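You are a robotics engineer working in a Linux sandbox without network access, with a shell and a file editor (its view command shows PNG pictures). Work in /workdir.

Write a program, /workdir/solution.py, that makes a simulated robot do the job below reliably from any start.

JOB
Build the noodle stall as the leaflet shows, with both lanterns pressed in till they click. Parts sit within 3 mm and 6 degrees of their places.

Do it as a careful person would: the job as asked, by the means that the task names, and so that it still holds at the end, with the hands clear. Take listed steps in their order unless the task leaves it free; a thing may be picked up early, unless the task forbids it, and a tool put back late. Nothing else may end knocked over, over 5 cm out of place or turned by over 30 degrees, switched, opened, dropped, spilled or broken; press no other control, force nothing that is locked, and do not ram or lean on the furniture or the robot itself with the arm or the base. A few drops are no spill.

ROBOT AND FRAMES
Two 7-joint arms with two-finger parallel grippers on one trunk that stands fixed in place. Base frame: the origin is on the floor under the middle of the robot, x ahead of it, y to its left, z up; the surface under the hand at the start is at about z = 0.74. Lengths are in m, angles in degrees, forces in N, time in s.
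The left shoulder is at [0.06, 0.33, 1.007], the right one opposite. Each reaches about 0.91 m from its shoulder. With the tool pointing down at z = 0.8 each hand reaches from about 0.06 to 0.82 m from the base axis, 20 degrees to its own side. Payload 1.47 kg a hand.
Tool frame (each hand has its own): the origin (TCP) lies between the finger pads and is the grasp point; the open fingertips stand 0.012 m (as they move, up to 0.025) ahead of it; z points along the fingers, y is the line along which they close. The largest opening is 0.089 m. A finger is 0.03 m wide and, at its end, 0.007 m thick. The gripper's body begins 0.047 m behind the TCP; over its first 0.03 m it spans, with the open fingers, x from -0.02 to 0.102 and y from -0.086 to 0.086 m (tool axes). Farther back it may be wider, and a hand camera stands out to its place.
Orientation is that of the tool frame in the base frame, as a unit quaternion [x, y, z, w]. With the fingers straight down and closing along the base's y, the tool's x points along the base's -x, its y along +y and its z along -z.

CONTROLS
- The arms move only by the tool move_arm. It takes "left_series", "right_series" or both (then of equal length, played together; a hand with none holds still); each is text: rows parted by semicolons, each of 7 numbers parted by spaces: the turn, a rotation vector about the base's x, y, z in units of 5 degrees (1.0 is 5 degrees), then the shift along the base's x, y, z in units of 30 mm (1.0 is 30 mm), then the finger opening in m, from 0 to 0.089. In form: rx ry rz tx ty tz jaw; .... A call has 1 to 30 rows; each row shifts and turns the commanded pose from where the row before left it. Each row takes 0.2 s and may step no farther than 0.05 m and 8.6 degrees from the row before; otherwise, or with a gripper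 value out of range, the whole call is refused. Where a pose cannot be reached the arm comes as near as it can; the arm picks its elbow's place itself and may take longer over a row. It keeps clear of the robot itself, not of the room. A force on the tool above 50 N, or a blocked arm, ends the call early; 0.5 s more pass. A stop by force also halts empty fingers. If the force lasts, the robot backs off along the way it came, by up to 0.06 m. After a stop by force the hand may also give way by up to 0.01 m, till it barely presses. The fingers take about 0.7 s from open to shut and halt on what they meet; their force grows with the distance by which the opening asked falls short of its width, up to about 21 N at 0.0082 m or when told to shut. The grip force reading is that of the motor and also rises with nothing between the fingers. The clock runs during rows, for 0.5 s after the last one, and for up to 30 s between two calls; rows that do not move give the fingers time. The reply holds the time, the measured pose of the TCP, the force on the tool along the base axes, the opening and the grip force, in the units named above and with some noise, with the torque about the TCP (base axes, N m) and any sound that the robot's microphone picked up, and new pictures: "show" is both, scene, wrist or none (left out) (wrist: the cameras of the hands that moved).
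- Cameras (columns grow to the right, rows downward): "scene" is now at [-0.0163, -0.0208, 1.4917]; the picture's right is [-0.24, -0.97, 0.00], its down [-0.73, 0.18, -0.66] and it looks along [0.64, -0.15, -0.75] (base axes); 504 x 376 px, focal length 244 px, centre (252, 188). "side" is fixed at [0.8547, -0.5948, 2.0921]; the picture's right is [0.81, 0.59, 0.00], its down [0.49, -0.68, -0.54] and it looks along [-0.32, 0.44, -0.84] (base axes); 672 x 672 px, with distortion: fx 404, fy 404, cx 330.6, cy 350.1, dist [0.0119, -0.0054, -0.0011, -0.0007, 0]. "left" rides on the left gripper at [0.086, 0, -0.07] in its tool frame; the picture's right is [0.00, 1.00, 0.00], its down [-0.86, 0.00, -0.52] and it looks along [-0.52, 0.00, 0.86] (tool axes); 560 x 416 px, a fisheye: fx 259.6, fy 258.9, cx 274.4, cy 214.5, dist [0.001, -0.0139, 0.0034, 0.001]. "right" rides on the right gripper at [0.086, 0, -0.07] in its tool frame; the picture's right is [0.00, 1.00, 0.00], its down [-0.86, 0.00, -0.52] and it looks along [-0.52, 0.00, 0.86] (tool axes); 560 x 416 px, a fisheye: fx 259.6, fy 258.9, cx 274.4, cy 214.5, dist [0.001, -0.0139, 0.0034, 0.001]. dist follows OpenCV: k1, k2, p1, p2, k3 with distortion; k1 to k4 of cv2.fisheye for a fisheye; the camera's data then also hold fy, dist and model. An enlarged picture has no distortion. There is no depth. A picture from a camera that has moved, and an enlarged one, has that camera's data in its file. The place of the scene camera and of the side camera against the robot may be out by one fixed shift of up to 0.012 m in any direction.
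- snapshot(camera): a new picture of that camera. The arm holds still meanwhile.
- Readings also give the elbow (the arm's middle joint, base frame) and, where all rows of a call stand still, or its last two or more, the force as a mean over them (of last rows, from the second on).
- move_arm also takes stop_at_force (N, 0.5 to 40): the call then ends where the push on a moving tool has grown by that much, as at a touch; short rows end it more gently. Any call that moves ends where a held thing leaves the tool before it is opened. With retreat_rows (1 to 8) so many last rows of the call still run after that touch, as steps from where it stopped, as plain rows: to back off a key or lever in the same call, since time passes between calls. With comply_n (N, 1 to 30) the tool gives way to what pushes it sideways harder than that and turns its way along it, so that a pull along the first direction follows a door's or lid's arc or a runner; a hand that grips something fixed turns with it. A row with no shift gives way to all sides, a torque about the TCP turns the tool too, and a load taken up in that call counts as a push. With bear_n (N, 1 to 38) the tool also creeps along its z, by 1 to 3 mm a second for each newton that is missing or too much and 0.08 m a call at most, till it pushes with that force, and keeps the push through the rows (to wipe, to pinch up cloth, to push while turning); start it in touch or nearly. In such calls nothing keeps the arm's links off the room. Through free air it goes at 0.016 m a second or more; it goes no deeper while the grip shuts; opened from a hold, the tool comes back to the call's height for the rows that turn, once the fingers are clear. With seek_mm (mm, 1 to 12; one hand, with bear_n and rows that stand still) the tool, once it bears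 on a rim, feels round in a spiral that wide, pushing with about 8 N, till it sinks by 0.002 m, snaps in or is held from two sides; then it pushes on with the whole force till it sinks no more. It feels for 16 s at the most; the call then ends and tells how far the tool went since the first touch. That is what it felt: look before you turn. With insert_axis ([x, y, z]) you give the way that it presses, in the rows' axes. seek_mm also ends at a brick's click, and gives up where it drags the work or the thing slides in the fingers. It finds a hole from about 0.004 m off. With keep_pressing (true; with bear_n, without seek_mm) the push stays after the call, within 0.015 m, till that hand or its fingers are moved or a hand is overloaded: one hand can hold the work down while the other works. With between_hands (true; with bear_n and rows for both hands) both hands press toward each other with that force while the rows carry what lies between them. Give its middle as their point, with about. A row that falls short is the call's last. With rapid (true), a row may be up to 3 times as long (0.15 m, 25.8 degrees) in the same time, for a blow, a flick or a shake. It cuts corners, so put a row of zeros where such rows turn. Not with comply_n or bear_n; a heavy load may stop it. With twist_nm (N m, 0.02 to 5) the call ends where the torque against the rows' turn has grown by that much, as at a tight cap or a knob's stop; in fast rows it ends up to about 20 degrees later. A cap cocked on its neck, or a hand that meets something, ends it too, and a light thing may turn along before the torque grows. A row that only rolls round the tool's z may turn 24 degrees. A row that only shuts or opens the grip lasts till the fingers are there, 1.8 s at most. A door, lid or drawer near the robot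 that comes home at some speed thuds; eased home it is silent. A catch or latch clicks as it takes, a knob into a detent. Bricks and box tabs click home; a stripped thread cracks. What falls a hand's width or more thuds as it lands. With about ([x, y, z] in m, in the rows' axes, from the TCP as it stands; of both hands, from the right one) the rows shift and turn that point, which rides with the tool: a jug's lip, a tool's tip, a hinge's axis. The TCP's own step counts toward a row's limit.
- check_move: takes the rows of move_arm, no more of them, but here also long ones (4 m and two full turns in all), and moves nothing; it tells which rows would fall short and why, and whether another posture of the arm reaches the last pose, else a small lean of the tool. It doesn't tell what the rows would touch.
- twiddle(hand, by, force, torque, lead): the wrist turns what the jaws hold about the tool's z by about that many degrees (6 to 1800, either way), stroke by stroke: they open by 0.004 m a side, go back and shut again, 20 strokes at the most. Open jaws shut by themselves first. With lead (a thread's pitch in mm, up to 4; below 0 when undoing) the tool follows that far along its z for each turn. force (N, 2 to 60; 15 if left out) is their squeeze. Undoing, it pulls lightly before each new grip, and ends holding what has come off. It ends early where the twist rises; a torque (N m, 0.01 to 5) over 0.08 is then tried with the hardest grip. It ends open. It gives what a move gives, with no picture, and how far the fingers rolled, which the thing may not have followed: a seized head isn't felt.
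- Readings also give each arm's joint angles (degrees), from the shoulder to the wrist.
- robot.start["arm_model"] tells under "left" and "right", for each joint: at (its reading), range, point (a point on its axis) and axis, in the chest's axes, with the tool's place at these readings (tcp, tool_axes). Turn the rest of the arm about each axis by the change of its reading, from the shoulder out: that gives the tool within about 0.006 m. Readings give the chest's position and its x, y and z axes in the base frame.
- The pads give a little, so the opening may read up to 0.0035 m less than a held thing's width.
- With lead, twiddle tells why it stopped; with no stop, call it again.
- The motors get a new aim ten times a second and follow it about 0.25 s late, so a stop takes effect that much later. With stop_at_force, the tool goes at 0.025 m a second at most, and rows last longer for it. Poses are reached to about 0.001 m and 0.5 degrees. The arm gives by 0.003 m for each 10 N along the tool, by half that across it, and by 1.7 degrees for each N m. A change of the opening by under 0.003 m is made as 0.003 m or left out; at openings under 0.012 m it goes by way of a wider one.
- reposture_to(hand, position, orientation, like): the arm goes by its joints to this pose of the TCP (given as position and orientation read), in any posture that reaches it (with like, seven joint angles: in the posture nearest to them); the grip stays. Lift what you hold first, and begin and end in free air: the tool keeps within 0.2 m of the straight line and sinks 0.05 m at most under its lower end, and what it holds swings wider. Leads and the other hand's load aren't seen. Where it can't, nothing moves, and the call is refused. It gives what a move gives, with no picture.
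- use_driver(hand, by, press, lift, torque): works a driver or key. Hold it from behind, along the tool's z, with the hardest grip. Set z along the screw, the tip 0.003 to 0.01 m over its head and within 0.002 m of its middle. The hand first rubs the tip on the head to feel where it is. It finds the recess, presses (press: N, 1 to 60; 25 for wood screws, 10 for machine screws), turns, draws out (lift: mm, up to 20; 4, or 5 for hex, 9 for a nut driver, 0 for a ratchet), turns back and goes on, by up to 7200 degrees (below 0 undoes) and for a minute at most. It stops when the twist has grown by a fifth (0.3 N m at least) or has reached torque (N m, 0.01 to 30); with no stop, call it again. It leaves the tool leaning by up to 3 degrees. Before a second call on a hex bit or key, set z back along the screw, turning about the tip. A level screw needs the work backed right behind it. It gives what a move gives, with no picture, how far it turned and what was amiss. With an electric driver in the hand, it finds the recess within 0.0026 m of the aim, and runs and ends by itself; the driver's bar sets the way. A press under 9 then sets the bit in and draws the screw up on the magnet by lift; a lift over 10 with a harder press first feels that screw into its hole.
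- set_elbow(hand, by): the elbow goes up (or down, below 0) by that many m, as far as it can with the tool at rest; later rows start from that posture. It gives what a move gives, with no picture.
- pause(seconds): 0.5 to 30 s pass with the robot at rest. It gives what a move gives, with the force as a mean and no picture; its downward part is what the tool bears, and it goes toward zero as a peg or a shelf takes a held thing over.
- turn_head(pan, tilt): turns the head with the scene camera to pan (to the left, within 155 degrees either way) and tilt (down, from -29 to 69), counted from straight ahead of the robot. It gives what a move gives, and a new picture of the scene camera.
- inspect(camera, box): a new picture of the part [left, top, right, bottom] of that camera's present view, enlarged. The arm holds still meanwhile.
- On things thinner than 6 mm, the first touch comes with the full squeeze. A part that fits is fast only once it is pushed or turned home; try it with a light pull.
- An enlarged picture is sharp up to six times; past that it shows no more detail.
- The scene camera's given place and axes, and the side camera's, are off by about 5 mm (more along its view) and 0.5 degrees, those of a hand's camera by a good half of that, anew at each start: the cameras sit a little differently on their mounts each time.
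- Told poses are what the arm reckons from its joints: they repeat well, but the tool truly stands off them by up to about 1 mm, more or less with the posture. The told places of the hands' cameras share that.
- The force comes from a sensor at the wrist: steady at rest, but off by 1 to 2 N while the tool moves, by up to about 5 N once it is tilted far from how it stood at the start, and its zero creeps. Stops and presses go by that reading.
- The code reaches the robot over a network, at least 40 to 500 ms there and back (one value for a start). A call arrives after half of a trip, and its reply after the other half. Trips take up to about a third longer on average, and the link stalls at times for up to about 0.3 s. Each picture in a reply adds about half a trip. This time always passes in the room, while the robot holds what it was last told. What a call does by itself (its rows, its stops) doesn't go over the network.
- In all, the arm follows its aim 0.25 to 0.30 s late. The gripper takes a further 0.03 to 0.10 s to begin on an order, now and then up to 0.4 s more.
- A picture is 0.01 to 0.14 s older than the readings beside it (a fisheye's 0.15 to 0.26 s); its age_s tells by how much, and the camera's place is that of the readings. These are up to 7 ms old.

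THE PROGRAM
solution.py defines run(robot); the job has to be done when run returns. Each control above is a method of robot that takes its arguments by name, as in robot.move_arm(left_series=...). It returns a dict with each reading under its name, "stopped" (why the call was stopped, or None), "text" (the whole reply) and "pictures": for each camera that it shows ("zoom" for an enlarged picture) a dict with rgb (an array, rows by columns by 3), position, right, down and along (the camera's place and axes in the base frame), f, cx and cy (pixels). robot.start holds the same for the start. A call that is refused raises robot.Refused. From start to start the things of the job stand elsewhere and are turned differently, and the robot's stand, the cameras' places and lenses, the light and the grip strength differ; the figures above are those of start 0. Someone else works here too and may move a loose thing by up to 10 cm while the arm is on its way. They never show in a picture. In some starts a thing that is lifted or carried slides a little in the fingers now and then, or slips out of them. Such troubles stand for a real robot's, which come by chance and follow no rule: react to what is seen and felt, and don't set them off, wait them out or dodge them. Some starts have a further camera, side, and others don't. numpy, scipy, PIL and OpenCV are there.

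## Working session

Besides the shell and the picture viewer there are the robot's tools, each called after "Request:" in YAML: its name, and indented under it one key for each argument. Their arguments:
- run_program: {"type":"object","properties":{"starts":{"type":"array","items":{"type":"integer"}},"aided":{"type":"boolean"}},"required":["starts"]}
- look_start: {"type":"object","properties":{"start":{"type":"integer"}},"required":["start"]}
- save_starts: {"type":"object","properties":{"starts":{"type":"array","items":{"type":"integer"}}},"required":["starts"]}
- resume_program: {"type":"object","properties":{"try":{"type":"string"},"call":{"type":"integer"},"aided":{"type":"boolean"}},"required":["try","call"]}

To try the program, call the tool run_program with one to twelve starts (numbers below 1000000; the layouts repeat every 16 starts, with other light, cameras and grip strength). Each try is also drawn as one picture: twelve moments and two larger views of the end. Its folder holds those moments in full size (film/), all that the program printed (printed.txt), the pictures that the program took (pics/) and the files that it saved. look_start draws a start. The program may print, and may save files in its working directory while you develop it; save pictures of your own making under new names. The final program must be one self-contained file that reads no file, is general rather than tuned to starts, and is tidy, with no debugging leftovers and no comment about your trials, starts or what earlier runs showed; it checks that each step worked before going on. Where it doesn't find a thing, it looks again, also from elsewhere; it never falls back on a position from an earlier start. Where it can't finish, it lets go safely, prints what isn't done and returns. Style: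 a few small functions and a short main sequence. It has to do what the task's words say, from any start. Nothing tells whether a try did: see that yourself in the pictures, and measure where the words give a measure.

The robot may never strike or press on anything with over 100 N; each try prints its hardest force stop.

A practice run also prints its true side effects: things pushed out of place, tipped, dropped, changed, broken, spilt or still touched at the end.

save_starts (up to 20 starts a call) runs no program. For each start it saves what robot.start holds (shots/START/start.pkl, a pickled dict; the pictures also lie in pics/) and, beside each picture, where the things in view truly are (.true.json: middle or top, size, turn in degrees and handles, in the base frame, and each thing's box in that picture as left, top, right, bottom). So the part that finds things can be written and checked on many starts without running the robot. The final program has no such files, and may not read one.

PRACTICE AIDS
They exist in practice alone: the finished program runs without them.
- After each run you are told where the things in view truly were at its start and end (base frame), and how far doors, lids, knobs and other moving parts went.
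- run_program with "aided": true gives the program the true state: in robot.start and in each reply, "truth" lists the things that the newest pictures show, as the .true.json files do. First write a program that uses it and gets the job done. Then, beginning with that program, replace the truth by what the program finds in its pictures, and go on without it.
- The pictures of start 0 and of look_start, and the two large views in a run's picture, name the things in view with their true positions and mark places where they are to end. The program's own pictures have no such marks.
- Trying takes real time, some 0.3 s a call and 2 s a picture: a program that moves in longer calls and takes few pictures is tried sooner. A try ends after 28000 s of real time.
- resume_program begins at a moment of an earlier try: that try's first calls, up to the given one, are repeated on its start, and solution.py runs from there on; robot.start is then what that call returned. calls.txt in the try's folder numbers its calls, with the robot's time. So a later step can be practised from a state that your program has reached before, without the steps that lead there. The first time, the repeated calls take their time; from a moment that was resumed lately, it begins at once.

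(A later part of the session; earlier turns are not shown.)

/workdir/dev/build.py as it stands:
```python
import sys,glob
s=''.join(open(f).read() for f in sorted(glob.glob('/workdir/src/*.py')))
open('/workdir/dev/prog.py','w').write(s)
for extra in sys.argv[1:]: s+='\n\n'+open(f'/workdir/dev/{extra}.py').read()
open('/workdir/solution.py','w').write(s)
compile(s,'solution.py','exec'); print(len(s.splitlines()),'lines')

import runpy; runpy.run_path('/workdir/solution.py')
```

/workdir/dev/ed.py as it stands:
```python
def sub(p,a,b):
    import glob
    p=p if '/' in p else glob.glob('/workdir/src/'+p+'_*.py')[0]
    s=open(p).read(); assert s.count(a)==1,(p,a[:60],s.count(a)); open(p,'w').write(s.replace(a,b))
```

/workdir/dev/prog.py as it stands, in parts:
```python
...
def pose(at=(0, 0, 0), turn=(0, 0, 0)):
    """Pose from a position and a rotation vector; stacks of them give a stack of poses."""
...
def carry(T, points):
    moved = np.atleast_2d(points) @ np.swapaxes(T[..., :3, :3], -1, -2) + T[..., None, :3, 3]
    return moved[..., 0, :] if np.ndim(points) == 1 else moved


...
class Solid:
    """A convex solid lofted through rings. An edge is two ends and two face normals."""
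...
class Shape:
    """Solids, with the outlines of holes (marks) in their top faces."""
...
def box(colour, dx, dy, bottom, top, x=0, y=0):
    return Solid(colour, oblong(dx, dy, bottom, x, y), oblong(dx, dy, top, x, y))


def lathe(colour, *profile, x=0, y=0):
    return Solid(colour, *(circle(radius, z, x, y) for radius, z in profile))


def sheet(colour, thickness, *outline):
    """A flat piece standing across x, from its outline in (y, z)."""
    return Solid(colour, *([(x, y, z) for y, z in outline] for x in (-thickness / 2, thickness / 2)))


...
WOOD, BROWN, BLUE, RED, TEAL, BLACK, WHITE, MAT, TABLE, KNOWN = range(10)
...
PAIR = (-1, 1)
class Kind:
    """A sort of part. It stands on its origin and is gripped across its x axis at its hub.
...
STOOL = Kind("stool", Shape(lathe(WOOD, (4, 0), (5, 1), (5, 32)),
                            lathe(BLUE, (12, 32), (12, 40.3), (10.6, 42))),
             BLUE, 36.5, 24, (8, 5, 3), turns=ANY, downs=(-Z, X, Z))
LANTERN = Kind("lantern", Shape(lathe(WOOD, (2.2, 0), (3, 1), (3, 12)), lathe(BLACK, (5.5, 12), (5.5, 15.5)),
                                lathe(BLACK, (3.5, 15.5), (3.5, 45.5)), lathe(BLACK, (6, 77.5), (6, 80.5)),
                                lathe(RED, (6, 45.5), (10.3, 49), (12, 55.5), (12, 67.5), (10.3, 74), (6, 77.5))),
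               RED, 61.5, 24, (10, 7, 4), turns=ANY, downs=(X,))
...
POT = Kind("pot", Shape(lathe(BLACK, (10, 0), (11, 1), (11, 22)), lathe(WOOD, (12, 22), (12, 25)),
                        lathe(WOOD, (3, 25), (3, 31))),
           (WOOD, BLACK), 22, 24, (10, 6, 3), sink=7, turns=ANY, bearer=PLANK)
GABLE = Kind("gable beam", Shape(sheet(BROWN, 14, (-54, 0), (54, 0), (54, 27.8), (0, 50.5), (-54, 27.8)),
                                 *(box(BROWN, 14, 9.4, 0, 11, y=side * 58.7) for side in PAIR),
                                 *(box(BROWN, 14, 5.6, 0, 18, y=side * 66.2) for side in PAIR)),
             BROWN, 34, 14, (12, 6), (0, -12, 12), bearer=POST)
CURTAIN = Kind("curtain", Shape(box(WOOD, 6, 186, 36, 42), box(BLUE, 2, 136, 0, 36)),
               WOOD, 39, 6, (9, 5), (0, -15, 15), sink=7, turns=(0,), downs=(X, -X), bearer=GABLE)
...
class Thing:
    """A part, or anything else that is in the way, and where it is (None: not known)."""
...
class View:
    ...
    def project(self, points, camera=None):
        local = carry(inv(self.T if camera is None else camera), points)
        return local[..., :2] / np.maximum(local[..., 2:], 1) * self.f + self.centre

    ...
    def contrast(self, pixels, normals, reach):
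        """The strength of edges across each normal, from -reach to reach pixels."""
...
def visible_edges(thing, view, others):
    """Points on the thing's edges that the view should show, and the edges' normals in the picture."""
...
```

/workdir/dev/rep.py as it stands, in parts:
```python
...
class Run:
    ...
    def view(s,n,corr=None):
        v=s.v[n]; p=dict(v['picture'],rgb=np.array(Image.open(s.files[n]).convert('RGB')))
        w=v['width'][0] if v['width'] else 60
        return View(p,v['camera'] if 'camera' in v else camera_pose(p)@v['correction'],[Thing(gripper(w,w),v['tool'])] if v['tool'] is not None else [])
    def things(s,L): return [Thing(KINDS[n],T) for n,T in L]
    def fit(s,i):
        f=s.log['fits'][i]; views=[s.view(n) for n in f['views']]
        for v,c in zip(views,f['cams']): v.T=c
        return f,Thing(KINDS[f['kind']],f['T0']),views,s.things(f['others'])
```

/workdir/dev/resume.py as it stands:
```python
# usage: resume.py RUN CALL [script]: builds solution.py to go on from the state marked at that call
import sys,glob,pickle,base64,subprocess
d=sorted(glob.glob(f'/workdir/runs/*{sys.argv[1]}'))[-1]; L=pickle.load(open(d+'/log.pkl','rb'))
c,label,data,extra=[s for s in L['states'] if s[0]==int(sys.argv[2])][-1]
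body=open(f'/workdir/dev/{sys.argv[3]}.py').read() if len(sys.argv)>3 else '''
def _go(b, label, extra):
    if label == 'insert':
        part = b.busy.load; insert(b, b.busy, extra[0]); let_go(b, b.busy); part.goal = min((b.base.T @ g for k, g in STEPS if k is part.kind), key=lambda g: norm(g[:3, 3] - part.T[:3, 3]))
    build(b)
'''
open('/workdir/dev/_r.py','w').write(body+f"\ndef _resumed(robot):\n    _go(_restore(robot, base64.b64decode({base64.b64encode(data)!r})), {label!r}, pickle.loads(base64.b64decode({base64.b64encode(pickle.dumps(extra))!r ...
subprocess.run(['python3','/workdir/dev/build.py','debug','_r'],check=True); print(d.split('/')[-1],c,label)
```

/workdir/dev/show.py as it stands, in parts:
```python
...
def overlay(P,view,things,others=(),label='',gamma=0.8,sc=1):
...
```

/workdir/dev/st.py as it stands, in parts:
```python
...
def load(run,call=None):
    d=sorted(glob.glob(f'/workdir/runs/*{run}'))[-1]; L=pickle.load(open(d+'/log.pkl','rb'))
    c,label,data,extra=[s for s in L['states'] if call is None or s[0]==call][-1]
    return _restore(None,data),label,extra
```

View /workdir/runs/018_start15/film.png

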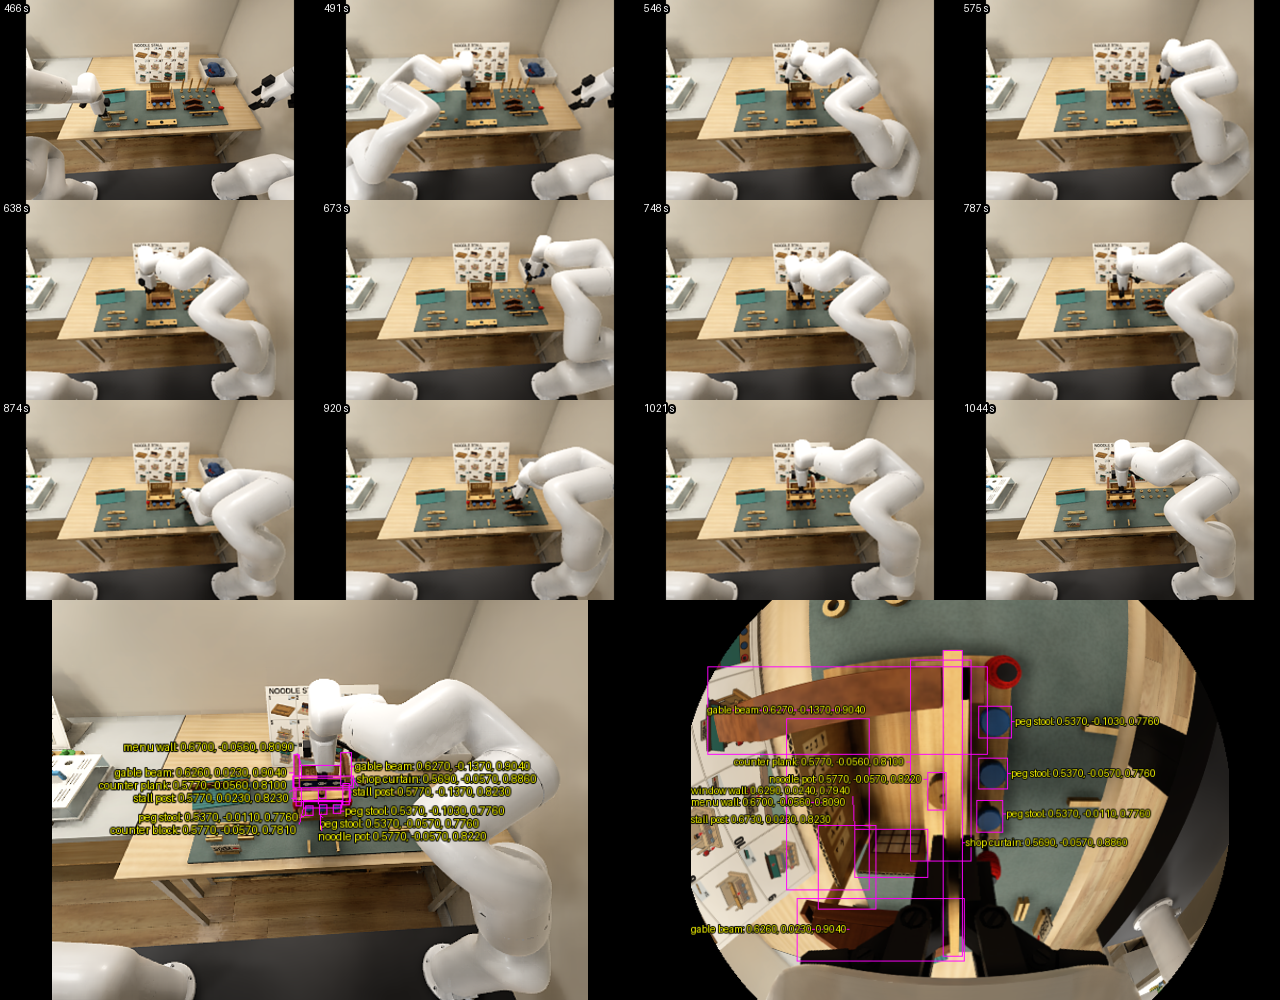

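```bash
cd /workdir/dev; python3 - <<'EOF'
from rep import *
r=Run('018_start15'); print(len(r.files), r.files[-4:])
import re
print([ (v['picture']['n'],v['picture']['call']) for v in r.log['views']][-8:])
EOF
cat show.py; ls ../runs/018_start15/pics | tail -5
```

```text
51 ['/workdir/runs/018_start15/pics/780_zoom.png', '/workdir/runs/018_start15/pics/781_zoom.png', '/workdir/runs/018_start15/pics/782_zoom.png', '/workdir/runs/018_start15/pics/783_zoom.png']
[(43, 707), (44, 708), (45, 709), (46, 710), (47, 723), (48, 724), (49, 725), (50, 726)]
import numpy as np,cv2
from PIL import Image
LUT=np.array([(230,170,60),(120,60,30),(40,90,255),(255,0,0),(0,200,180),(0,0,0),(255,255,255),(70,110,80),(200,190,160),(255,0,255)],np.uint8)
def sheet(ims,cols,out='/workdir/v.png',sc=1):
    h=max(i.shape[0] for i in ims); w=max(i.shape[1] for i in ims)
    W=np.zeros((h*((len(ims)+cols-1)//cols),w*cols,3),np.uint8)
    for k,i in enumerate(ims): W[k//cols*h:k//cols*h+i.shape[0],k%cols*w:k%cols*w+i.shape[1]]=i
    if sc!=1: W=cv2.resize(W,None,fx=sc,fy=sc,interpolation=cv2.INTER_AREA)
    Image.fromarray(W).save(out)
def overlay(P,view,things,others=(),label='',gamma=0.8,sc=1):
    im=(255*(view.rgb/255)**gamma).astype(np.uint8)
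    if sc!=1: im=cv2.resize(im,None,fx=sc,fy=sc,interpolation=cv2.INTER_CUBIC)
    for t in things:
        if t.T is None: continue
        pts,_=P.visible_edges(t,view,[o for o in others if o is not t])
        for u in (view.project(pts)+.5)*sc-.5: im[int(round(u[1])),int(round(u[0]))]=(0,255,255); im[int(round(u[1]))+1,int(round(u[0]))]=(0,255,255)
    cv2.putText(im,label,(4,14),0,.5,(255,0,255))
    return im
781_zoom.png
782_zoom.json
782_zoom.png
783_zoom.json
783_zoom.png
```

```bash
cd /workdir/dev; python3 - <<'EOF'
from rep import *
r=Run('018_start15'); E=r.things(r.log['end']); ts=[t for t in E if t.kind in (GABLE,CURTAIN)]
ims=[]
for n in (44,48,45,49):
    v=r.view(n); ims.append(overlay(P,v,ts if n>46 else [t for t in ts if t.kind is GABLE],E,str(n),gamma=0.55))
sheet(ims,2)
EOF
```

```text
(no output)
```

View /workdir/v.png

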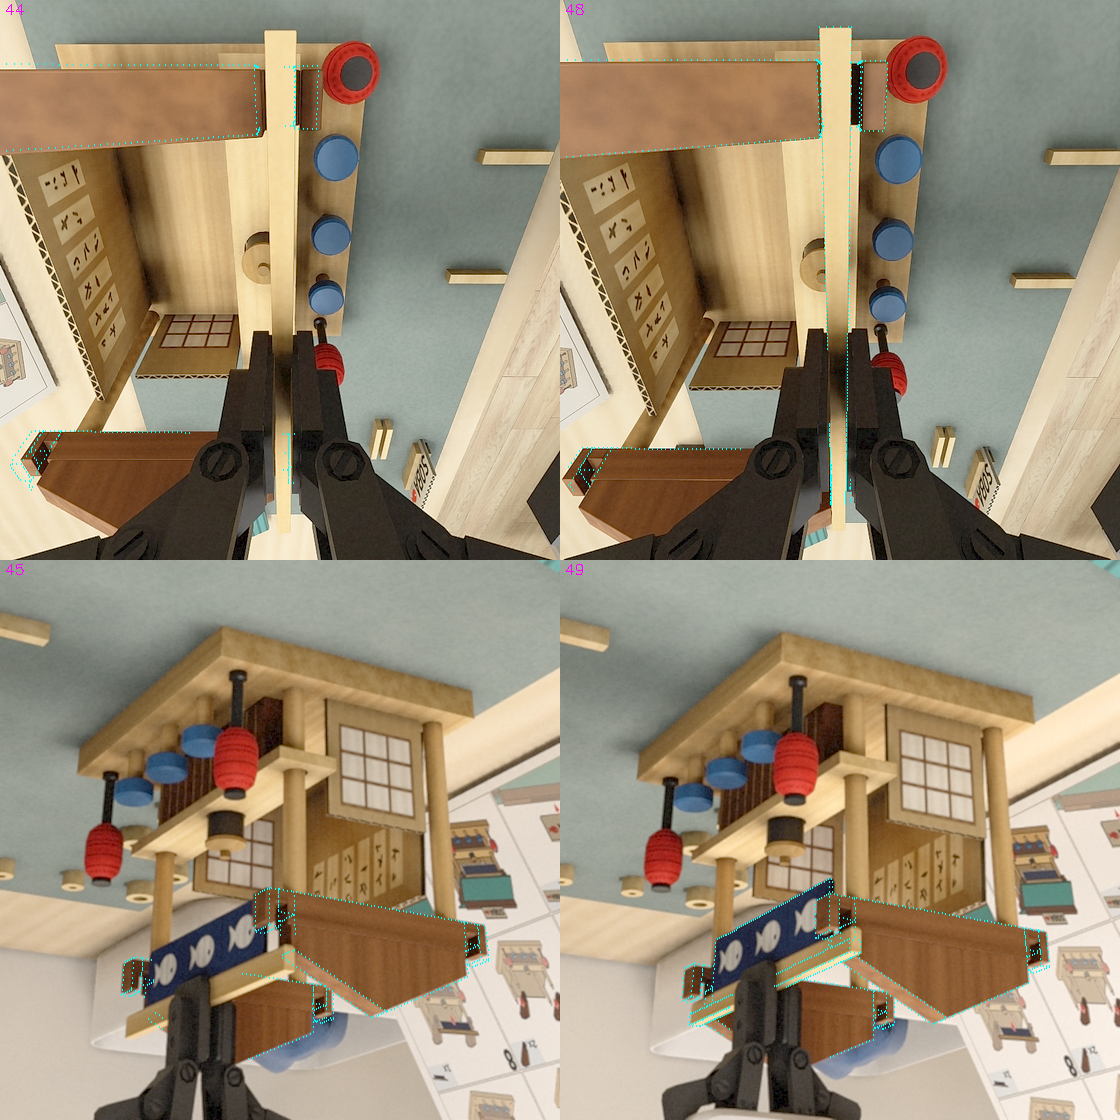

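```bash
cd /workdir/dev; python3 - <<'EOF'
from rep import *
r=Run('018_start15'); 
ims=[]
def crop(n,x,y,h=56):
    v=r.view(n); im=(255*(v.rgb/255)**0.55).astype(np.uint8); x=min(max(x,h),560-h); y=min(max(y,h),560-h); return cv2.resize(im[y-h:y+h,x-h:x+h],(400,400),interpolation=cv2.INTER_CUBIC)
ims=[crop(49,478,380,40),crop(49,280,370),crop(49,150,430),crop(48,290,90),crop(48,40,470),crop(44,290,90)]
sheet(ims,3)
EOF
```

```text
(no output)
```

View /workdir/v.png

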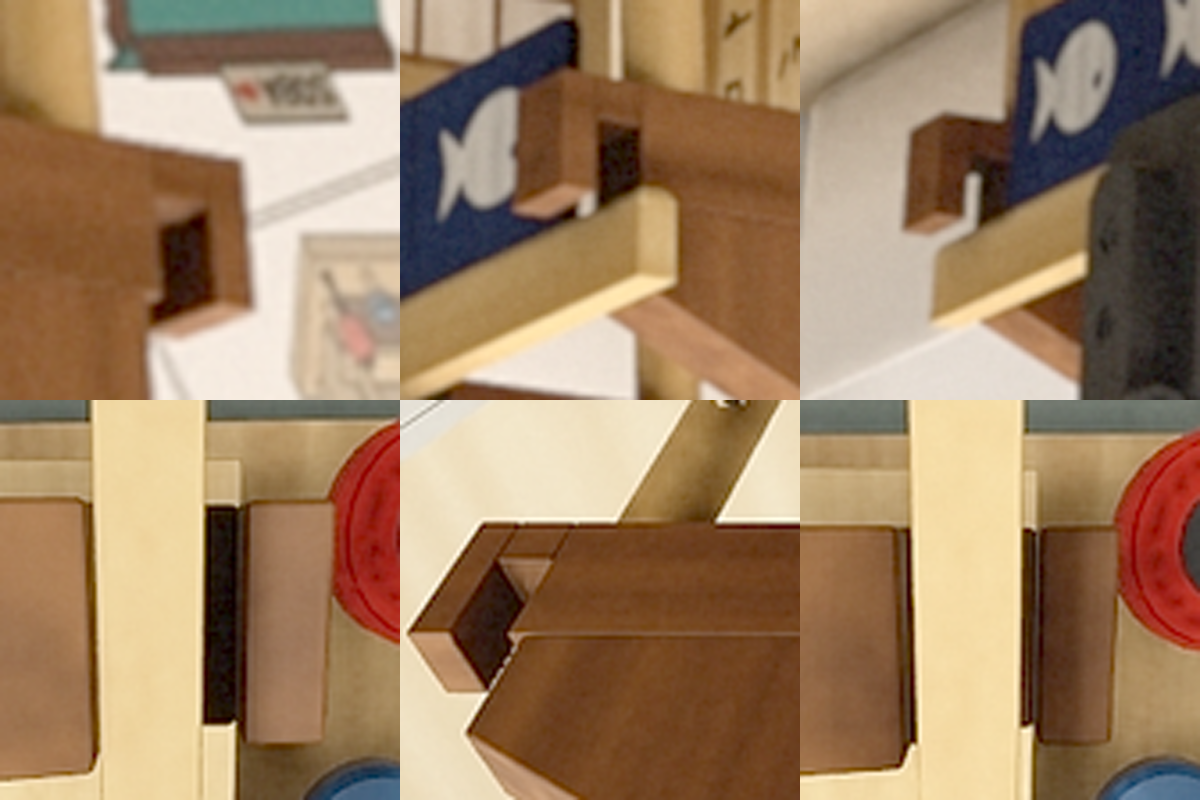

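```bash
cd /workdir/dev; cat > par.py <<'EOF'
# parametric model refinement: tune(make, params, cases) ; cases = [(T, views, others)]
from rep import *
def score(shape,cases,kind):
    tot=0
    for T,views,others in cases:
        t=Thing(kind,T); t.shape=shape
        for v in views:
            pts,n=visible_edges(t,v,others)
            if len(pts):
                c=v.contrast(v.project(pts),n,0)[:,0]; tot+=(c/(c+8)-0.3).sum()
    return tot
def refit(shape,cases,kind,spread=(1,1,1,.7,.7,1)):
    out=[];sup=[]
    for T,views,others in cases:
        t=Thing(kind,T); t.shape=shape; sup.append(round(fit(t,views,others,spread),2)); out.append((t.T,views,others))
    return out,sup
def tune(make,p,cases,kind,rounds=2,span=1.5,keys=None):
    for r in range(rounds):
        cases,sup=refit(make(**p),cases,kind); print(sup)
        for k in keys or p:
            vals=p[k]+np.linspace(-span,span,13); sc=np.array([score(make(**{**p,k:v}),cases,kind) for v in vals])
            p[k]=round(float(vals[np.argmax(sc)]),2)
            if r==rounds-1: print(k,p[k],(sc-sc.max()).round())
        print(p); span/=2
    return p,cases
EOF
cat > t13.py <<'EOF'
from par import *
r=Run('018_start15'); cases=[]
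for i,f in enumerate(r.log['fits']):
    if f['kind']=='gable beam' and i in (14,15,32,33,51,58,59,64,65,72,73):
        f,t,views,others=r.fit(i)
        cases+=[(f['T'],[v],others) for v in views[-3:-1] or views]
print(len(cases))
def make(y0=54,y1=56.6,y2=63.3,y3=69,h=23,hf=11,e=27.8,ap=50.5):
    return Shape(Solid(BROWN,*([(x,y,z) for y,z in [(-y0,h),(y0,h),(y0,e),(0,ap),(-y0,e)]] for x in (-7,7))),box(BROWN,14,2*y1,0,h),
       *(box(BROWN,14,y2-y1,0,hf,y=s*(y1+y2)/2) for s in PAIR),*(box(BROWN,14,y3-y2,0,h,y=s*(y2+y3)/2) for s in PAIR))
p,cases=tune(make,dict(y0=54,y1=56.6,y2=63.3,y3=69,h=23,hf=11,e=27.8,ap=50.5),cases,GABLE,3,span=3)
ims=[]
for T,views,others in cases[-9:]:
    t=Thing(GABLE,T); t.shape=make(**p); im=overlay(P,views[0],[t],others,gamma=0.55,sc=3); 
    for s in PAIR:
        u=(views[0].project(carry(T,(0,s*60,15)))*3).astype(int)
        if (u>120).all() and (u<1680-120).all(): ims.append(im[u[1]-120:u[1]+120,u[0]-120:u[0]+120])
sheet(ims[:10],5)
EOF
python3 t13.py
```

```text
16
[0.78, 0.81, 0.58, 0.71, 0.73, 0.59, 0.87, 0.55, 0.59, 0.59, 0.64, 0.56, 0.84, 0.55, 0.72, 0.57]
{'y0': 54.0, 'y1': 55.6, 'y2': 63.8, 'y3': 69.0, 'h': 22.5, 'hf': 14.0, 'e': 27.3, 'ap': 50.5}
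[0.81, 0.86, 0.55, 0.77, 0.83, 0.55, 0.92, 0.58, 0.65, 0.57, 0.76, 0.55, 0.89, 0.56, 0.77, 0.57]
{'y0': 54.0, 'y1': 55.6, 'y2': 63.8, 'y3': 69.0, 'h': 22.25, 'hf': 15.25, 'e': 27.3, 'ap': 50.5}
[0.78, 0.86, 0.56, 0.71, 0.83, 0.57, 0.89, 0.6, 0.65, 0.57, 0.77, 0.56, 0.9, 0.58, 0.86, 0.58]
y0 54.12 [-53. -54. -39. -23. -12.  -7.  -1.   0. -15. -27. -25. -17. -28.]
y1 55.73 [-52. -60. -49. -35. -33. -18.  -5.   0.  -5.  -8. -12. -14. -21.]
y2 63.8 [-77. -69. -51. -35. -19.  -7.   0.  -0.  -5. -16. -24. -44. -64.]
y3 69.0 [ -72.  -58.  -46.  -33.  -21.  -10.    0.   -8.  -20.  -45.  -66.  -87. -102.]
h 22.25 [-18. -12.  -7.  -5.  -4.  -3.   0.  -6.  -6. -18. -21. -34. -36.]
hf 15.25 [-14. -14. -10. -15.  -4.  -3.   0.  -6.  -3.  -9. -11. -12. -17.]
e 27.43 [-44. -30. -26. -17. -13.  -9.  -2.   0.  -1.  -4.  -3.  -9. -11.]
ap 50.38 [-37. -28. -20. -11.  -9.   0.  -2.  -7. -13. -24. -30. -40. -50.]
{'y0': 54.12, 'y1': 55.73, 'y2': 63.8, 'y3': 69.0, 'h': 22.25, 'hf': 15.25, 'e': 27.43, 'ap': 50.38}
```

View /workdir/v.png

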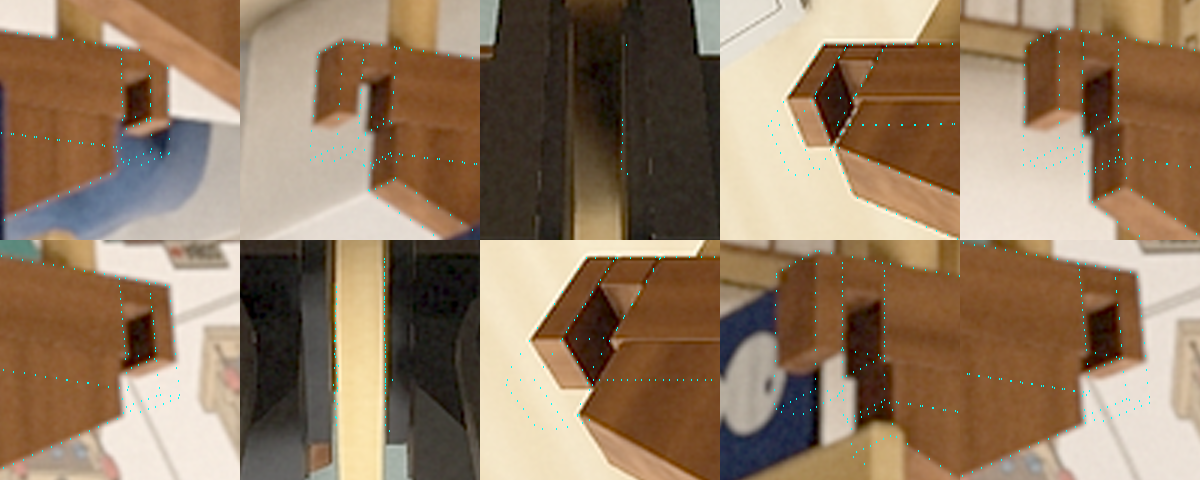

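```bash
cd /workdir/dev; cat > t13.py <<'EOF'
from par import *
r=Run('018_start15'); cases=[]; cur=[]
for i,f in enumerate(r.log['fits']):
    if f['kind']=='gable beam' and i in (14,15,32,33,51,58,59,64,65,72,73):
        f,t,views,others=r.fit(i)
        cases+=[(f['T'],[v],others) for v in views[-3:-1] or views]
    if f['kind']=='curtain' and i in (52,57,63,71):
        f,t,views,others=r.fit(i); cur+=[(f['T'],views,others)]
def make(y0,y1,y2,y3,h,hf,e,ap):
    return Shape(Solid(BROWN,*([(x,y,z) for y,z in [(-y0,h),(y0,h),(y0,e),(0,ap),(-y0,e)]] for x in (-7,7))),box(BROWN,14,2*y1,0,h),
       *(box(BROWN,14,y2-y1,0,hf,y=s*(y1+y2)/2) for s in PAIR),*(box(BROWN,14,y3-y2,0,h,y=s*(y2+y3)/2) for s in PAIR))
p,cases=tune(make,dict(y0=54,y1=56,y2=63.6,y3=69,h=17,hf=6,e=27.5,ap=50.4),cases,GABLE,3,span=2)
ims=[]
for T,views,others in cases[-9:]:
    t=Thing(GABLE,T); t.shape=make(**p); im=overlay(P,views[0],[t],others,gamma=0.55,sc=3); 
    for s in PAIR:
        u=(views[0].project(carry(T,(0,s*60,15)))*3).astype(int)
        if (u>120).all() and (u<1680-120).all(): ims.append(im[u[1]-120:u[1]+120,u[0]-120:u[0]+120])
def make2(w,L,b,top,cl,ct): return Shape(box(WOOD,w,L,b,top),box(BLUE,ct,cl,0,b))
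print(len(cur))
p,cur=tune(make2,dict(w=6,L=186,b=30,top=42,cl=136,ct=2),cur,CURTAIN,3,span=2)
ims=ims[:5]
for T,views,others in cur[-2:]:
    t=Thing(CURTAIN,T); t.shape=make2(**p); v=views[2]; im=overlay(P,v,[t],others,gamma=0.55,sc=3); 
    for s in (-80,0,80):
        u=(v.project(carry(T,(0,s,25)))*3).astype(int); ims.append(im[u[1]-120:u[1]+120,u[0]-120:u[0]+120])
sheet(ims[:10],5)
EOF
python3 t13.py
```

```text
[0.94, 0.94, 0.69, 0.81, 0.86, 0.67, 0.88, 0.68, 0.86, 0.7, 0.85, 0.63, 0.91, 0.57, 0.8, 0.66]
{'y0': 54.0, 'y1': 56.33, 'y2': 63.93, 'y3': 69.0, 'h': 16.33, 'hf': 6.33, 'e': 27.5, 'ap': 50.4}
[0.94, 0.92, 0.78, 0.93, 0.93, 0.88, 0.9, 0.8, 0.89, 0.76, 0.89, 0.74, 0.9, 0.78, 0.85, 0.75]
{'y0': 54.17, 'y1': 56.33, 'y2': 63.93, 'y3': 69.0, 'h': 16.16, 'hf': 6.0, 'e': 27.67, 'ap': 50.4}
[0.97, 0.92, 0.8, 0.96, 0.94, 0.9, 0.88, 0.86, 0.9, 0.79, 0.94, 0.76, 0.95, 0.84, 0.91, 0.76]
y0 54.09 [-58. -58. -42. -17.  -5.   0.  -3.  -4.  -1. -13. -39. -55. -67.]
y1 56.33 [-21. -12.  -7.  -4.  -5.  -5.   0.  -6. -15. -16. -18. -23. -28.]
y2 64.01 [-47. -39. -24.  -8.  -3.  -0.  -1.   0.  -8. -11. -18. -32. -44.]
y3 69.08 [-90. -71. -52. -35. -17.  -5.  -1.   0.  -5. -10. -23. -38. -55.]
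h 16.16 [-70. -43. -24. -12.  -5.  -1.   0.  -6. -15. -26. -46. -67. -93.]
hf 5.83 [ -6.  -3.  -2.  -1.   0.  -4.  -6. -10.  -3.  -9. -17. -24. -27.]
e 27.75 [-27. -21. -21. -13.  -5.  -3.  -2.   0.  -3.  -7. -13. -14. -14.]
ap 50.4 [-20. -13. -10.  -3.  -4.  -2.   0.  -5.  -8. -12. -19. -22. -30.]
{'y0': 54.09, 'y1': 56.33, 'y2': 64.01, 'y3': 69.08, 'h': 16.16, 'hf': 5.83, 'e': 27.75, 'ap': 50.4}
4
[1.0, 0.91, 0.9, 0.92]Traceback (most recent call last):
  File "/workdir/dev/t13.py", line 21, in <module>
    p,cur=tune(make2,dict(w=6,L=186,b=30,top=42,cl=136,ct=2),cur,CURTAIN,3,span=2)
          ~~~~^^^^^^^^^^^^^^^^^^^^^^^^^^^^^^^^^^^^^^^^^^^^^^^^^^^^^^^^^^^^^^^^^^^^
  File "/workdir/dev/par.py", line 21, in tune
    vals=p[k]+np.linspace(-span,span,13); sc=np.array([score(make(**{**p,k:v}),cases,kind) for v in vals])
                                                             ~~~~^^^^^^^^^^^^^
  File "/workdir/dev/t13.py", line 19, in make2
    def make2(w,L,b,top,cl,ct): return Shape(box(WOOD,w,L,b,top),box(BLUE,ct,cl,0,b))
                                                                 ~~~^^^^^^^^^^^^^^^^
  File "/workdir/dev/prog.py", line 145, in box
    return Solid(colour, oblong(dx, dy, bottom, x, y), oblong(dx, dy, top, x, y))
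  File "/workdir/dev/prog.py", line 91, in __init__
    self.hull = ConvexHull(self.corners)
                ~~~~~~~~~~^^^^^^^^^^^^^^
  File "scipy/spatial/_qhull.pyx", line 2492, in scipy.spatial._qhull.ConvexHull.__init__
  File "scipy/spatial/_qhull.pyx", line 356, in scipy.spatial._qhull._Qhull.__init__
scipy.spatial._qhull.QhullError: QH6013 qhull input error: input is less than 3-dimensional since all points have the same x coordinate    0

While executing:  | qhull i Qt
Options selected for Qhull 2020.2.r 2020/08/31:
  run-id 890252744  incidence  Qtriangulate  _pre-merge  _zero-centrum
  _max-width 1.4e+02  Error-roundoff 8.2e-14  _one-merge 5.8e-13
  _near-inside 2.9e-12  Visible-distance 1.6e-13  U-max-coplanar 1.6e-13
  Width-outside 3.3e-13  _wide-facet 9.9e-13  _maxoutside 6.6e-13
```

View /workdir/v.png

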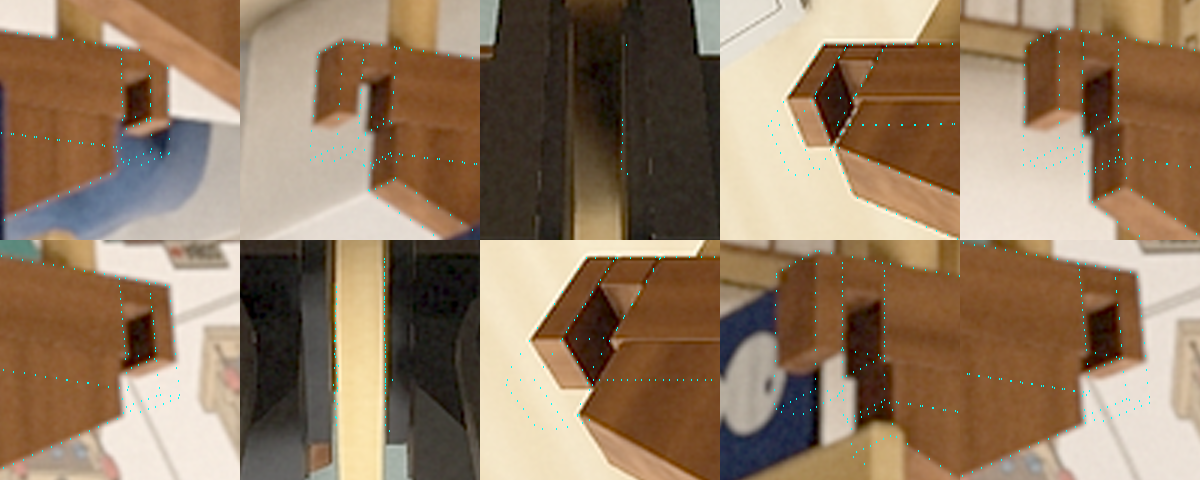

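```bash
cd /workdir/dev; cat > t13.py <<'EOF'
from par import *
r=Run('018_start15'); cur=[]
for i,f in enumerate(r.log['fits']):
    if f['kind']=='curtain' and i in (52,57,63,71):
        f,t,views,others=r.fit(i); cur+=[(f['T'],views,others)]
def make2(w,L,b,top,cl): return Shape(box(WOOD,w,L,b,top),box(BLUE,2,cl,0,b))
p,cur=tune(make2,dict(w=6,L=186,b=30,top=42,cl=136),cur,CURTAIN,3,span=3)
ims=[]
for T,views,others in cur[-2:-1]:
    t=Thing(CURTAIN,T); t.shape=make2(**p); v=views[2]; im=overlay(P,v,[t],others,gamma=0.55,sc=3); 
    for s in (-80,0,80):
        u=(v.project(carry(T,(0,s,25)))*3).astype(int); ims.append(im[u[1]-150:u[1]+150,u[0]-150:u[0]+150])
r2=Run('017_start15')
def grab(r,kind,ids):
    out=[]
    for i in ids:
        f,t,views,others=r.fit(i); assert f['kind']==kind.name,(i,f['kind']); out.append((f['T'],views,others))
    return out
print([(i,f['kind'],round(f['r'],2),f['views']) for i,f in enumerate(r2.log['fits']) if f['kind'] in('pot','lantern')])
def crops(kind,cases,h=150,shape=None):
    for T,views,others in cases:
        for v in views:
            t=Thing(kind,T); t.shape=shape or t.shape
            im=overlay(P,v,[t],others,gamma=0.55,sc=2); u=(v.project(carry(T,kind.hub*0.7))*2).astype(int).clip(h,1120-h); yield im[u[1]-h:u[1]+h,u[0]-h:u[0]+h]
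ims+=list(crops(LANTERN,grab(r2,LANTERN,[150])))+list(crops(LANTERN,grab(r,LANTERN,[13])))[1:3]
ims+=list(crops(POT,grab(r2,POT,[129])))[1:3]
sheet(ims,4)
EOF
python3 t13.py
```

```text
[1.0, 0.91, 0.9, 0.92]
{'w': 5.5, 'L': 186.5, 'b': 30.0, 'top': 42.0, 'cl': 138.0}
[0.96, 0.87, 0.88, 0.93]
{'w': 5.5, 'L': 186.75, 'b': 30.0, 'top': 42.0, 'cl': 138.0}
[0.99, 0.86, 0.87, 0.93]
w 5.5 [-331. -252. -179. -126.  -75.  -29.    0.   -1.  -19.  -29.  -46.  -64.  -84.]
L 186.75 [-18. -13.  -7.  -6.  -4.  -3.   0.  -4.  -5.  -5.  -8. -11. -12.]
b 30.12 [-33. -24. -17. -12.  -7.  -5.  -1.   0.  -1.  -3.  -4.  -6.  -8.]
top 42.0 [-22.  -9.  -6.  -1.  -1.  -1.   0.  -6. -21. -33. -45. -63. -79.]
cl 138.0 [-1. -0. -1. -1. -2. -3.  0. -1. -4. -2. -3. -5. -4.]
{'w': 5.5, 'L': 186.75, 'b': 30.12, 'top': 42.0, 'cl': 138.0}
[(118, 'pot', 0.6, [97]), (122, 'pot', 0.53, [98, 99, 100, 101]), (123, 'pot', 0.54, [98, 99, 100, 101]), (128, 'pot', 0.53, [102, 103, 104, 105]), (129, 'pot', 0.53, [102, 103, 104, 105]), (134, 'pot', 0.67, [106, 107, 108, 109]), (135, 'lantern', 0.7, [110]), (139, 'lantern', 0.65, [111, 112, 113]), (140, 'lantern', 0.7, [111, 112, 113]), (144, 'lantern', 0.62, [115, 116, 117]), (145, 'lantern', 0.61, [115, 116, 117]), (149, 'lantern', 0.65, [119, 120, 121]), (150, 'lantern', 0.82, [123])]
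```

View /workdir/v.png

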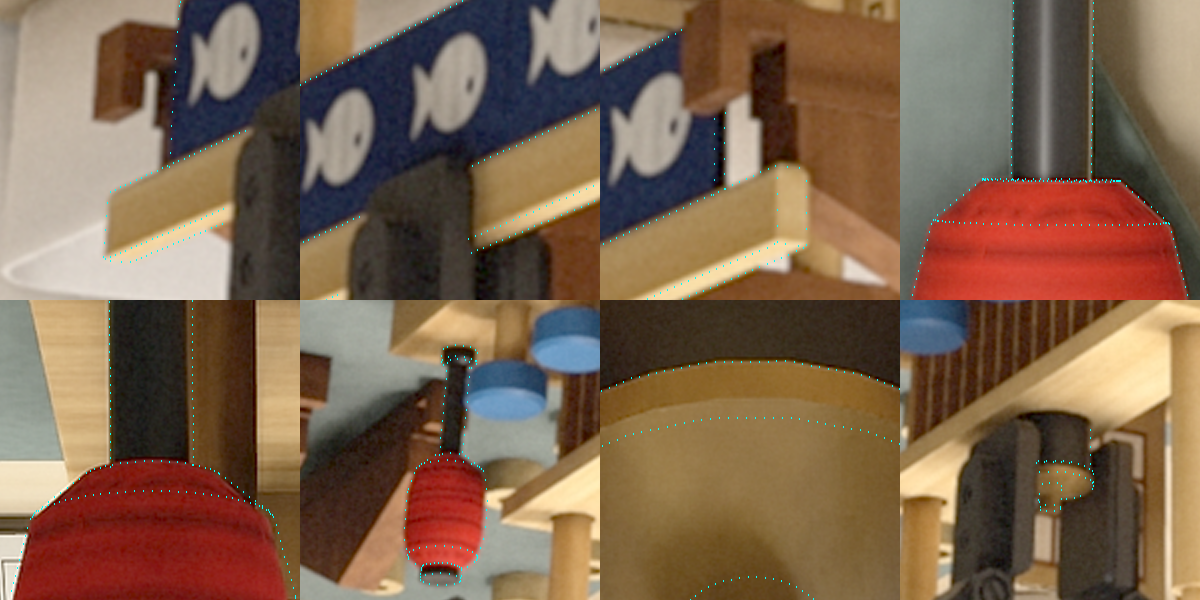

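```bash
cd /workdir/dev; cat > t13.py <<'EOF'
from par import *
def grab(run,kind):
    r=Run(run); out=[]; seen=set()
    for i,f in list(enumerate(r.log['fits']))[::-1]:
        if f['kind']==kind.name and tuple(f['views']) not in seen:
            seen.add(tuple(f['views'])); f,t,views,others=r.fit(i); out.append((f['T'],views,others))
    return out
cases=grab('017_start15',POT)
def pot(rb,hb,rl,hl,rk,hk): return Shape(lathe(BLACK,(rb-1,0),(rb,1),(rb,hb)),lathe(WOOD,(rl,hb),(rl,hl)),lathe(WOOD,(rk,hl),(rk,hk)))
p,cases=tune(pot,dict(rb=11,hb=22,rl=12,hl=24.3,rk=3,hk=31),cases,POT,3,span=1.5)
ims=[]
for T,views,others in cases:
    for v in views[:3]:
        t=Thing(POT,T); t.shape=pot(**p); px=v.project(t.corners); c=px.mean(0); h=np.ptp(px,axis=0).max()*0.6; k=150/h
        im=overlay(P,v,[t],others,gamma=0.55,sc=2); ims.append(cv2.warpAffine(im,np.array([[k/2,0,150-k*c[0]],[0,k/2,150-k*c[1]]]),(300,300)))
sheet(ims[:8],4)
cases=grab('016_start5',STOOL)[:8]
def stool(h0,h1,h2,r,r2): return Shape(lathe(WOOD, (4, 0), (5, 1), (5, h0)),lathe(BLUE, (r, h0), (r, h1), (r2, h2)))
p,cases=tune(stool,dict(h0=32,h1=40.3,h2=42,r=12,r2=10.6),cases,STOOL,2,span=1.2)
EOF
python3 t13.py
```

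```text
[0.81, 0.67, 0.63, 0.77]
{'rb': 12.0, 'hb': 22.0, 'rl': 12.0, 'hl': 24.3, 'rk': 3.0, 'hk': 31.25}
[0.8, 0.68, 0.58, 0.66]
{'rb': 12.0, 'hb': 22.0, 'rl': 12.0, 'hl': 24.18, 'rk': 3.0, 'hk': 31.25}
[0.82, 0.76, 0.62, 0.67]
rb 11.94 [-150. -116.  -92.  -55.  -23.    0.   -4.  -22.  -61. -108. -154. -185. -221.]
hb 22.0 [-157. -120.  -80.  -44.  -17.   -1.    0.  -10.  -31.  -64. -104. -145. -184.]
rl 12.0 [-543. -480. -386. -257. -126.  -38.    0.  -11.  -70. -188. -339. -502. -615.]
hl 24.12 [-210. -161. -103.  -50.  -16.    0.   -3.  -19.  -45.  -85. -146. -212. -263.]
rk 3.0 [-138. -132. -119.  -90.  -50.  -17.    0.   -4.  -25.  -59.  -96. -121. -134.]
hk 31.19 [-65. -49. -32. -16.  -5.   0.  -1.  -7. -21. -35. -47. -58. -66.]
{'rb': 11.94, 'hb': 22.0, 'rl': 12.0, 'hl': 24.12, 'rk': 3.0, 'hk': 31.19}
[0.84, 0.84, 0.8, 0.79, 0.89, 0.68, 0.76, 0.89]
{'h0': 32.2, 'h1': 40.3, 'h2': 42.0, 'r': 12.0, 'r2': 10.6}
[0.85, 0.85, 0.78, 0.87, 0.89, 0.74, 0.83, 0.94]
h0 32.3 [-180. -151. -114.  -76.  -42.  -17.   -2.    0.   -9.  -27.  -60. -102. -142.]
h1 40.4 [-350. -276. -232. -167.  -98.  -44.  -11.    0.  -21.  -88. -158. -234. -303.]
h2 41.9 [-421. -367. -278. -164.  -47.    0.  -23.  -93. -189. -297. -379. -439. -471.]
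r 12.0 [-755. -724. -708. -566. -365. -129.    0.  -49. -233. -505. -706. -807. -843.]
r2 10.6 [-529. -511. -480. -426. -287.  -95.    0.  -43. -177. -297. -399. -669. -705.]
{'h0': 32.3, 'h1': 40.4, 'h2': 41.9, 'r': 12.0, 'r2': 10.6}
```

View /workdir/v.png

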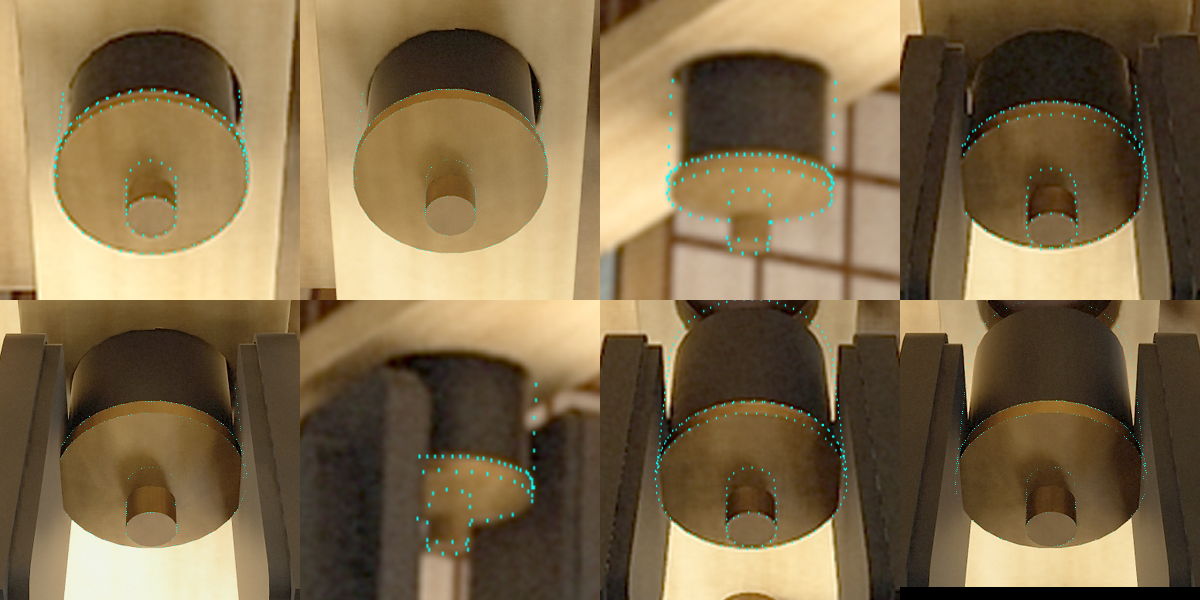

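```bash
cd /workdir/dev; cat > t13.py <<'EOF'
from par import *
def grab(run,kind):
    r=Run(run); out=[]; seen=set()
    for i,f in list(enumerate(r.log['fits']))[::-1]:
        if f['kind']==kind.name and tuple(f['views']) not in seen:
            seen.add(tuple(f['views'])); f,t,views,others=r.fit(i); out.append((f['T'],views,others))
    return out
cases=grab('017_start15',POT)
def pot(rb,hb,rl,hl,hc,rk,hk): return Shape(lathe(BLACK,(rb-1,0),(rb,1),(rb,hb)),lathe(WOOD,(rl,hb),(rl,hl),(rk,hc)),lathe(WOOD,(rk,hc),(rk,hk)))
p,cases=tune(pot,dict(rb=11,hb=22,rl=12,hl=24,hc=27,rk=3,hk=31),cases,POT,3,span=1.2,keys=['hc','hl','hk','hb','rl'])
p,cases=tune(pot,p,cases,POT,1,span=0.6,keys=['rb'])
EOF
python3 t13.py; cat > x.py <<'EOF'
from ed import sub
sub('b','''GABLE = Kind("gable beam", Shape(sheet(BROWN, 14, (-54, 0), (54, 0), (54, 27.8), (0, 50.5), (-54, 27.8)),
                                 *(box(BROWN, 14, 9.4, 0, 11, y=side * 58.7) for side in PAIR),
                                 *(box(BROWN, 14, 5.6, 0, 18, y=side * 66.2) for side in PAIR)),''','''GABLE = Kind("gable beam", Shape(sheet(BROWN, 14, (-54, 16), (54, 16), (54, 27.7), (0, 50.4), (-54, 27.7)),
                                 box(BROWN, 14, 112.4, 0, 16),
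                                 *(box(BROWN, 14, 7.7, 0, 6, y=side * 60.05) for side in PAIR),
                                 *(box(BROWN, 14, 5.1, 0, 16, y=side * 66.45) for side in PAIR)),''')
sub('b','''Shape(box(WOOD, 6, 186, 36, 42), box(BLUE, 2, 136, 0, 36)),
               WOOD, 39, 6, (9, 5), (0, -15, 15), sink=7,''','''Shape(box(WOOD, 5.8, 186.5, 30, 42), box(BLUE, 2, 139, 0, 30)),
               WOOD, 36, 6, (9, 5), (0, -15, 15), sink=10,''')
sub('b','pose((-58.7, 0, 87))','pose((-60, 0, 88))')
sub('b','lathe(BLUE, (12, 32), (12, 40.3), (10.6, 42))','lathe(BLUE, (12, 32), (12, 40.4), (10.6, 42))')
EOF
python3 x.py; python3 - <<'EOF'
import pickle
L=pickle.load(open('/workdir/runs/018_start15/log.pkl','rb')); print([(s[0],s[1]) for s in L['states']][-4:])
EOF
```

```text
[0.91, 0.85, 0.75, 0.84]
{'rb': 11, 'hb': 22.0, 'rl': 12.0, 'hl': 24.0, 'hc': 27.0, 'rk': 3, 'hk': 31.0}
[0.91, 0.85, 0.75, 0.83]
{'rb': 11, 'hb': 22.0, 'rl': 12.0, 'hl': 24.0, 'hc': 27.0, 'rk': 3, 'hk': 31.0}
[0.91, 0.86, 0.75, 0.84]
hc 27.0 [-15. -13. -11.  -7.  -4.  -2.   0.  -1.  -4.  -7. -12. -16. -20.]
hl 24.0 [-177. -129.  -83.  -46.  -20.   -6.    0.   -2.  -15.  -40.  -75. -125. -180.]
hk 31.05 [-68. -57. -44. -29. -16.  -6.  -1.   0.  -2.  -8. -19. -32. -43.]
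hb 21.95 [-49. -32. -17.  -7.  -2.   0.  -1.  -6. -15. -30. -44. -62. -77.]
rl 12.0 [-445. -356. -240. -128.  -49.   -6.    0.  -17.  -71. -152. -266. -384. -478.]
{'rb': 11, 'hb': 21.95, 'rl': 12.0, 'hl': 24.0, 'hc': 27.0, 'rk': 3, 'hk': 31.05}
[0.91, 0.85, 0.76, 0.84]
rb 11.0 [-134. -120. -103.  -73.  -51.  -17.    0.  -23.  -71. -110. -120. -131. -130.]
{'rb': 11.0, 'hb': 21.95, 'rl': 12.0, 'hl': 24.0, 'hc': 27.0, 'rk': 3, 'hk': 31.05}
[(654, 'step'), (663, 'insert'), (686, 'step'), (697, 'insert')]
```

```bash
cd /workdir/dev; cat > x.py <<'EOF'
from ed import sub
sub('b','''lathe(WOOD, (12, 22), (12, 25)),
                        lathe(WOOD, (3, 25), (3, 31))),''','''lathe(WOOD, (12, 22), (12, 24), (3, 27)),
                        lathe(WOOD, (3, 27), (3, 31))),''')
EOF
python3 x.py; python3 resume.py 018_start15 697
```

```text
1379 lines
018_start15 697 insert
```

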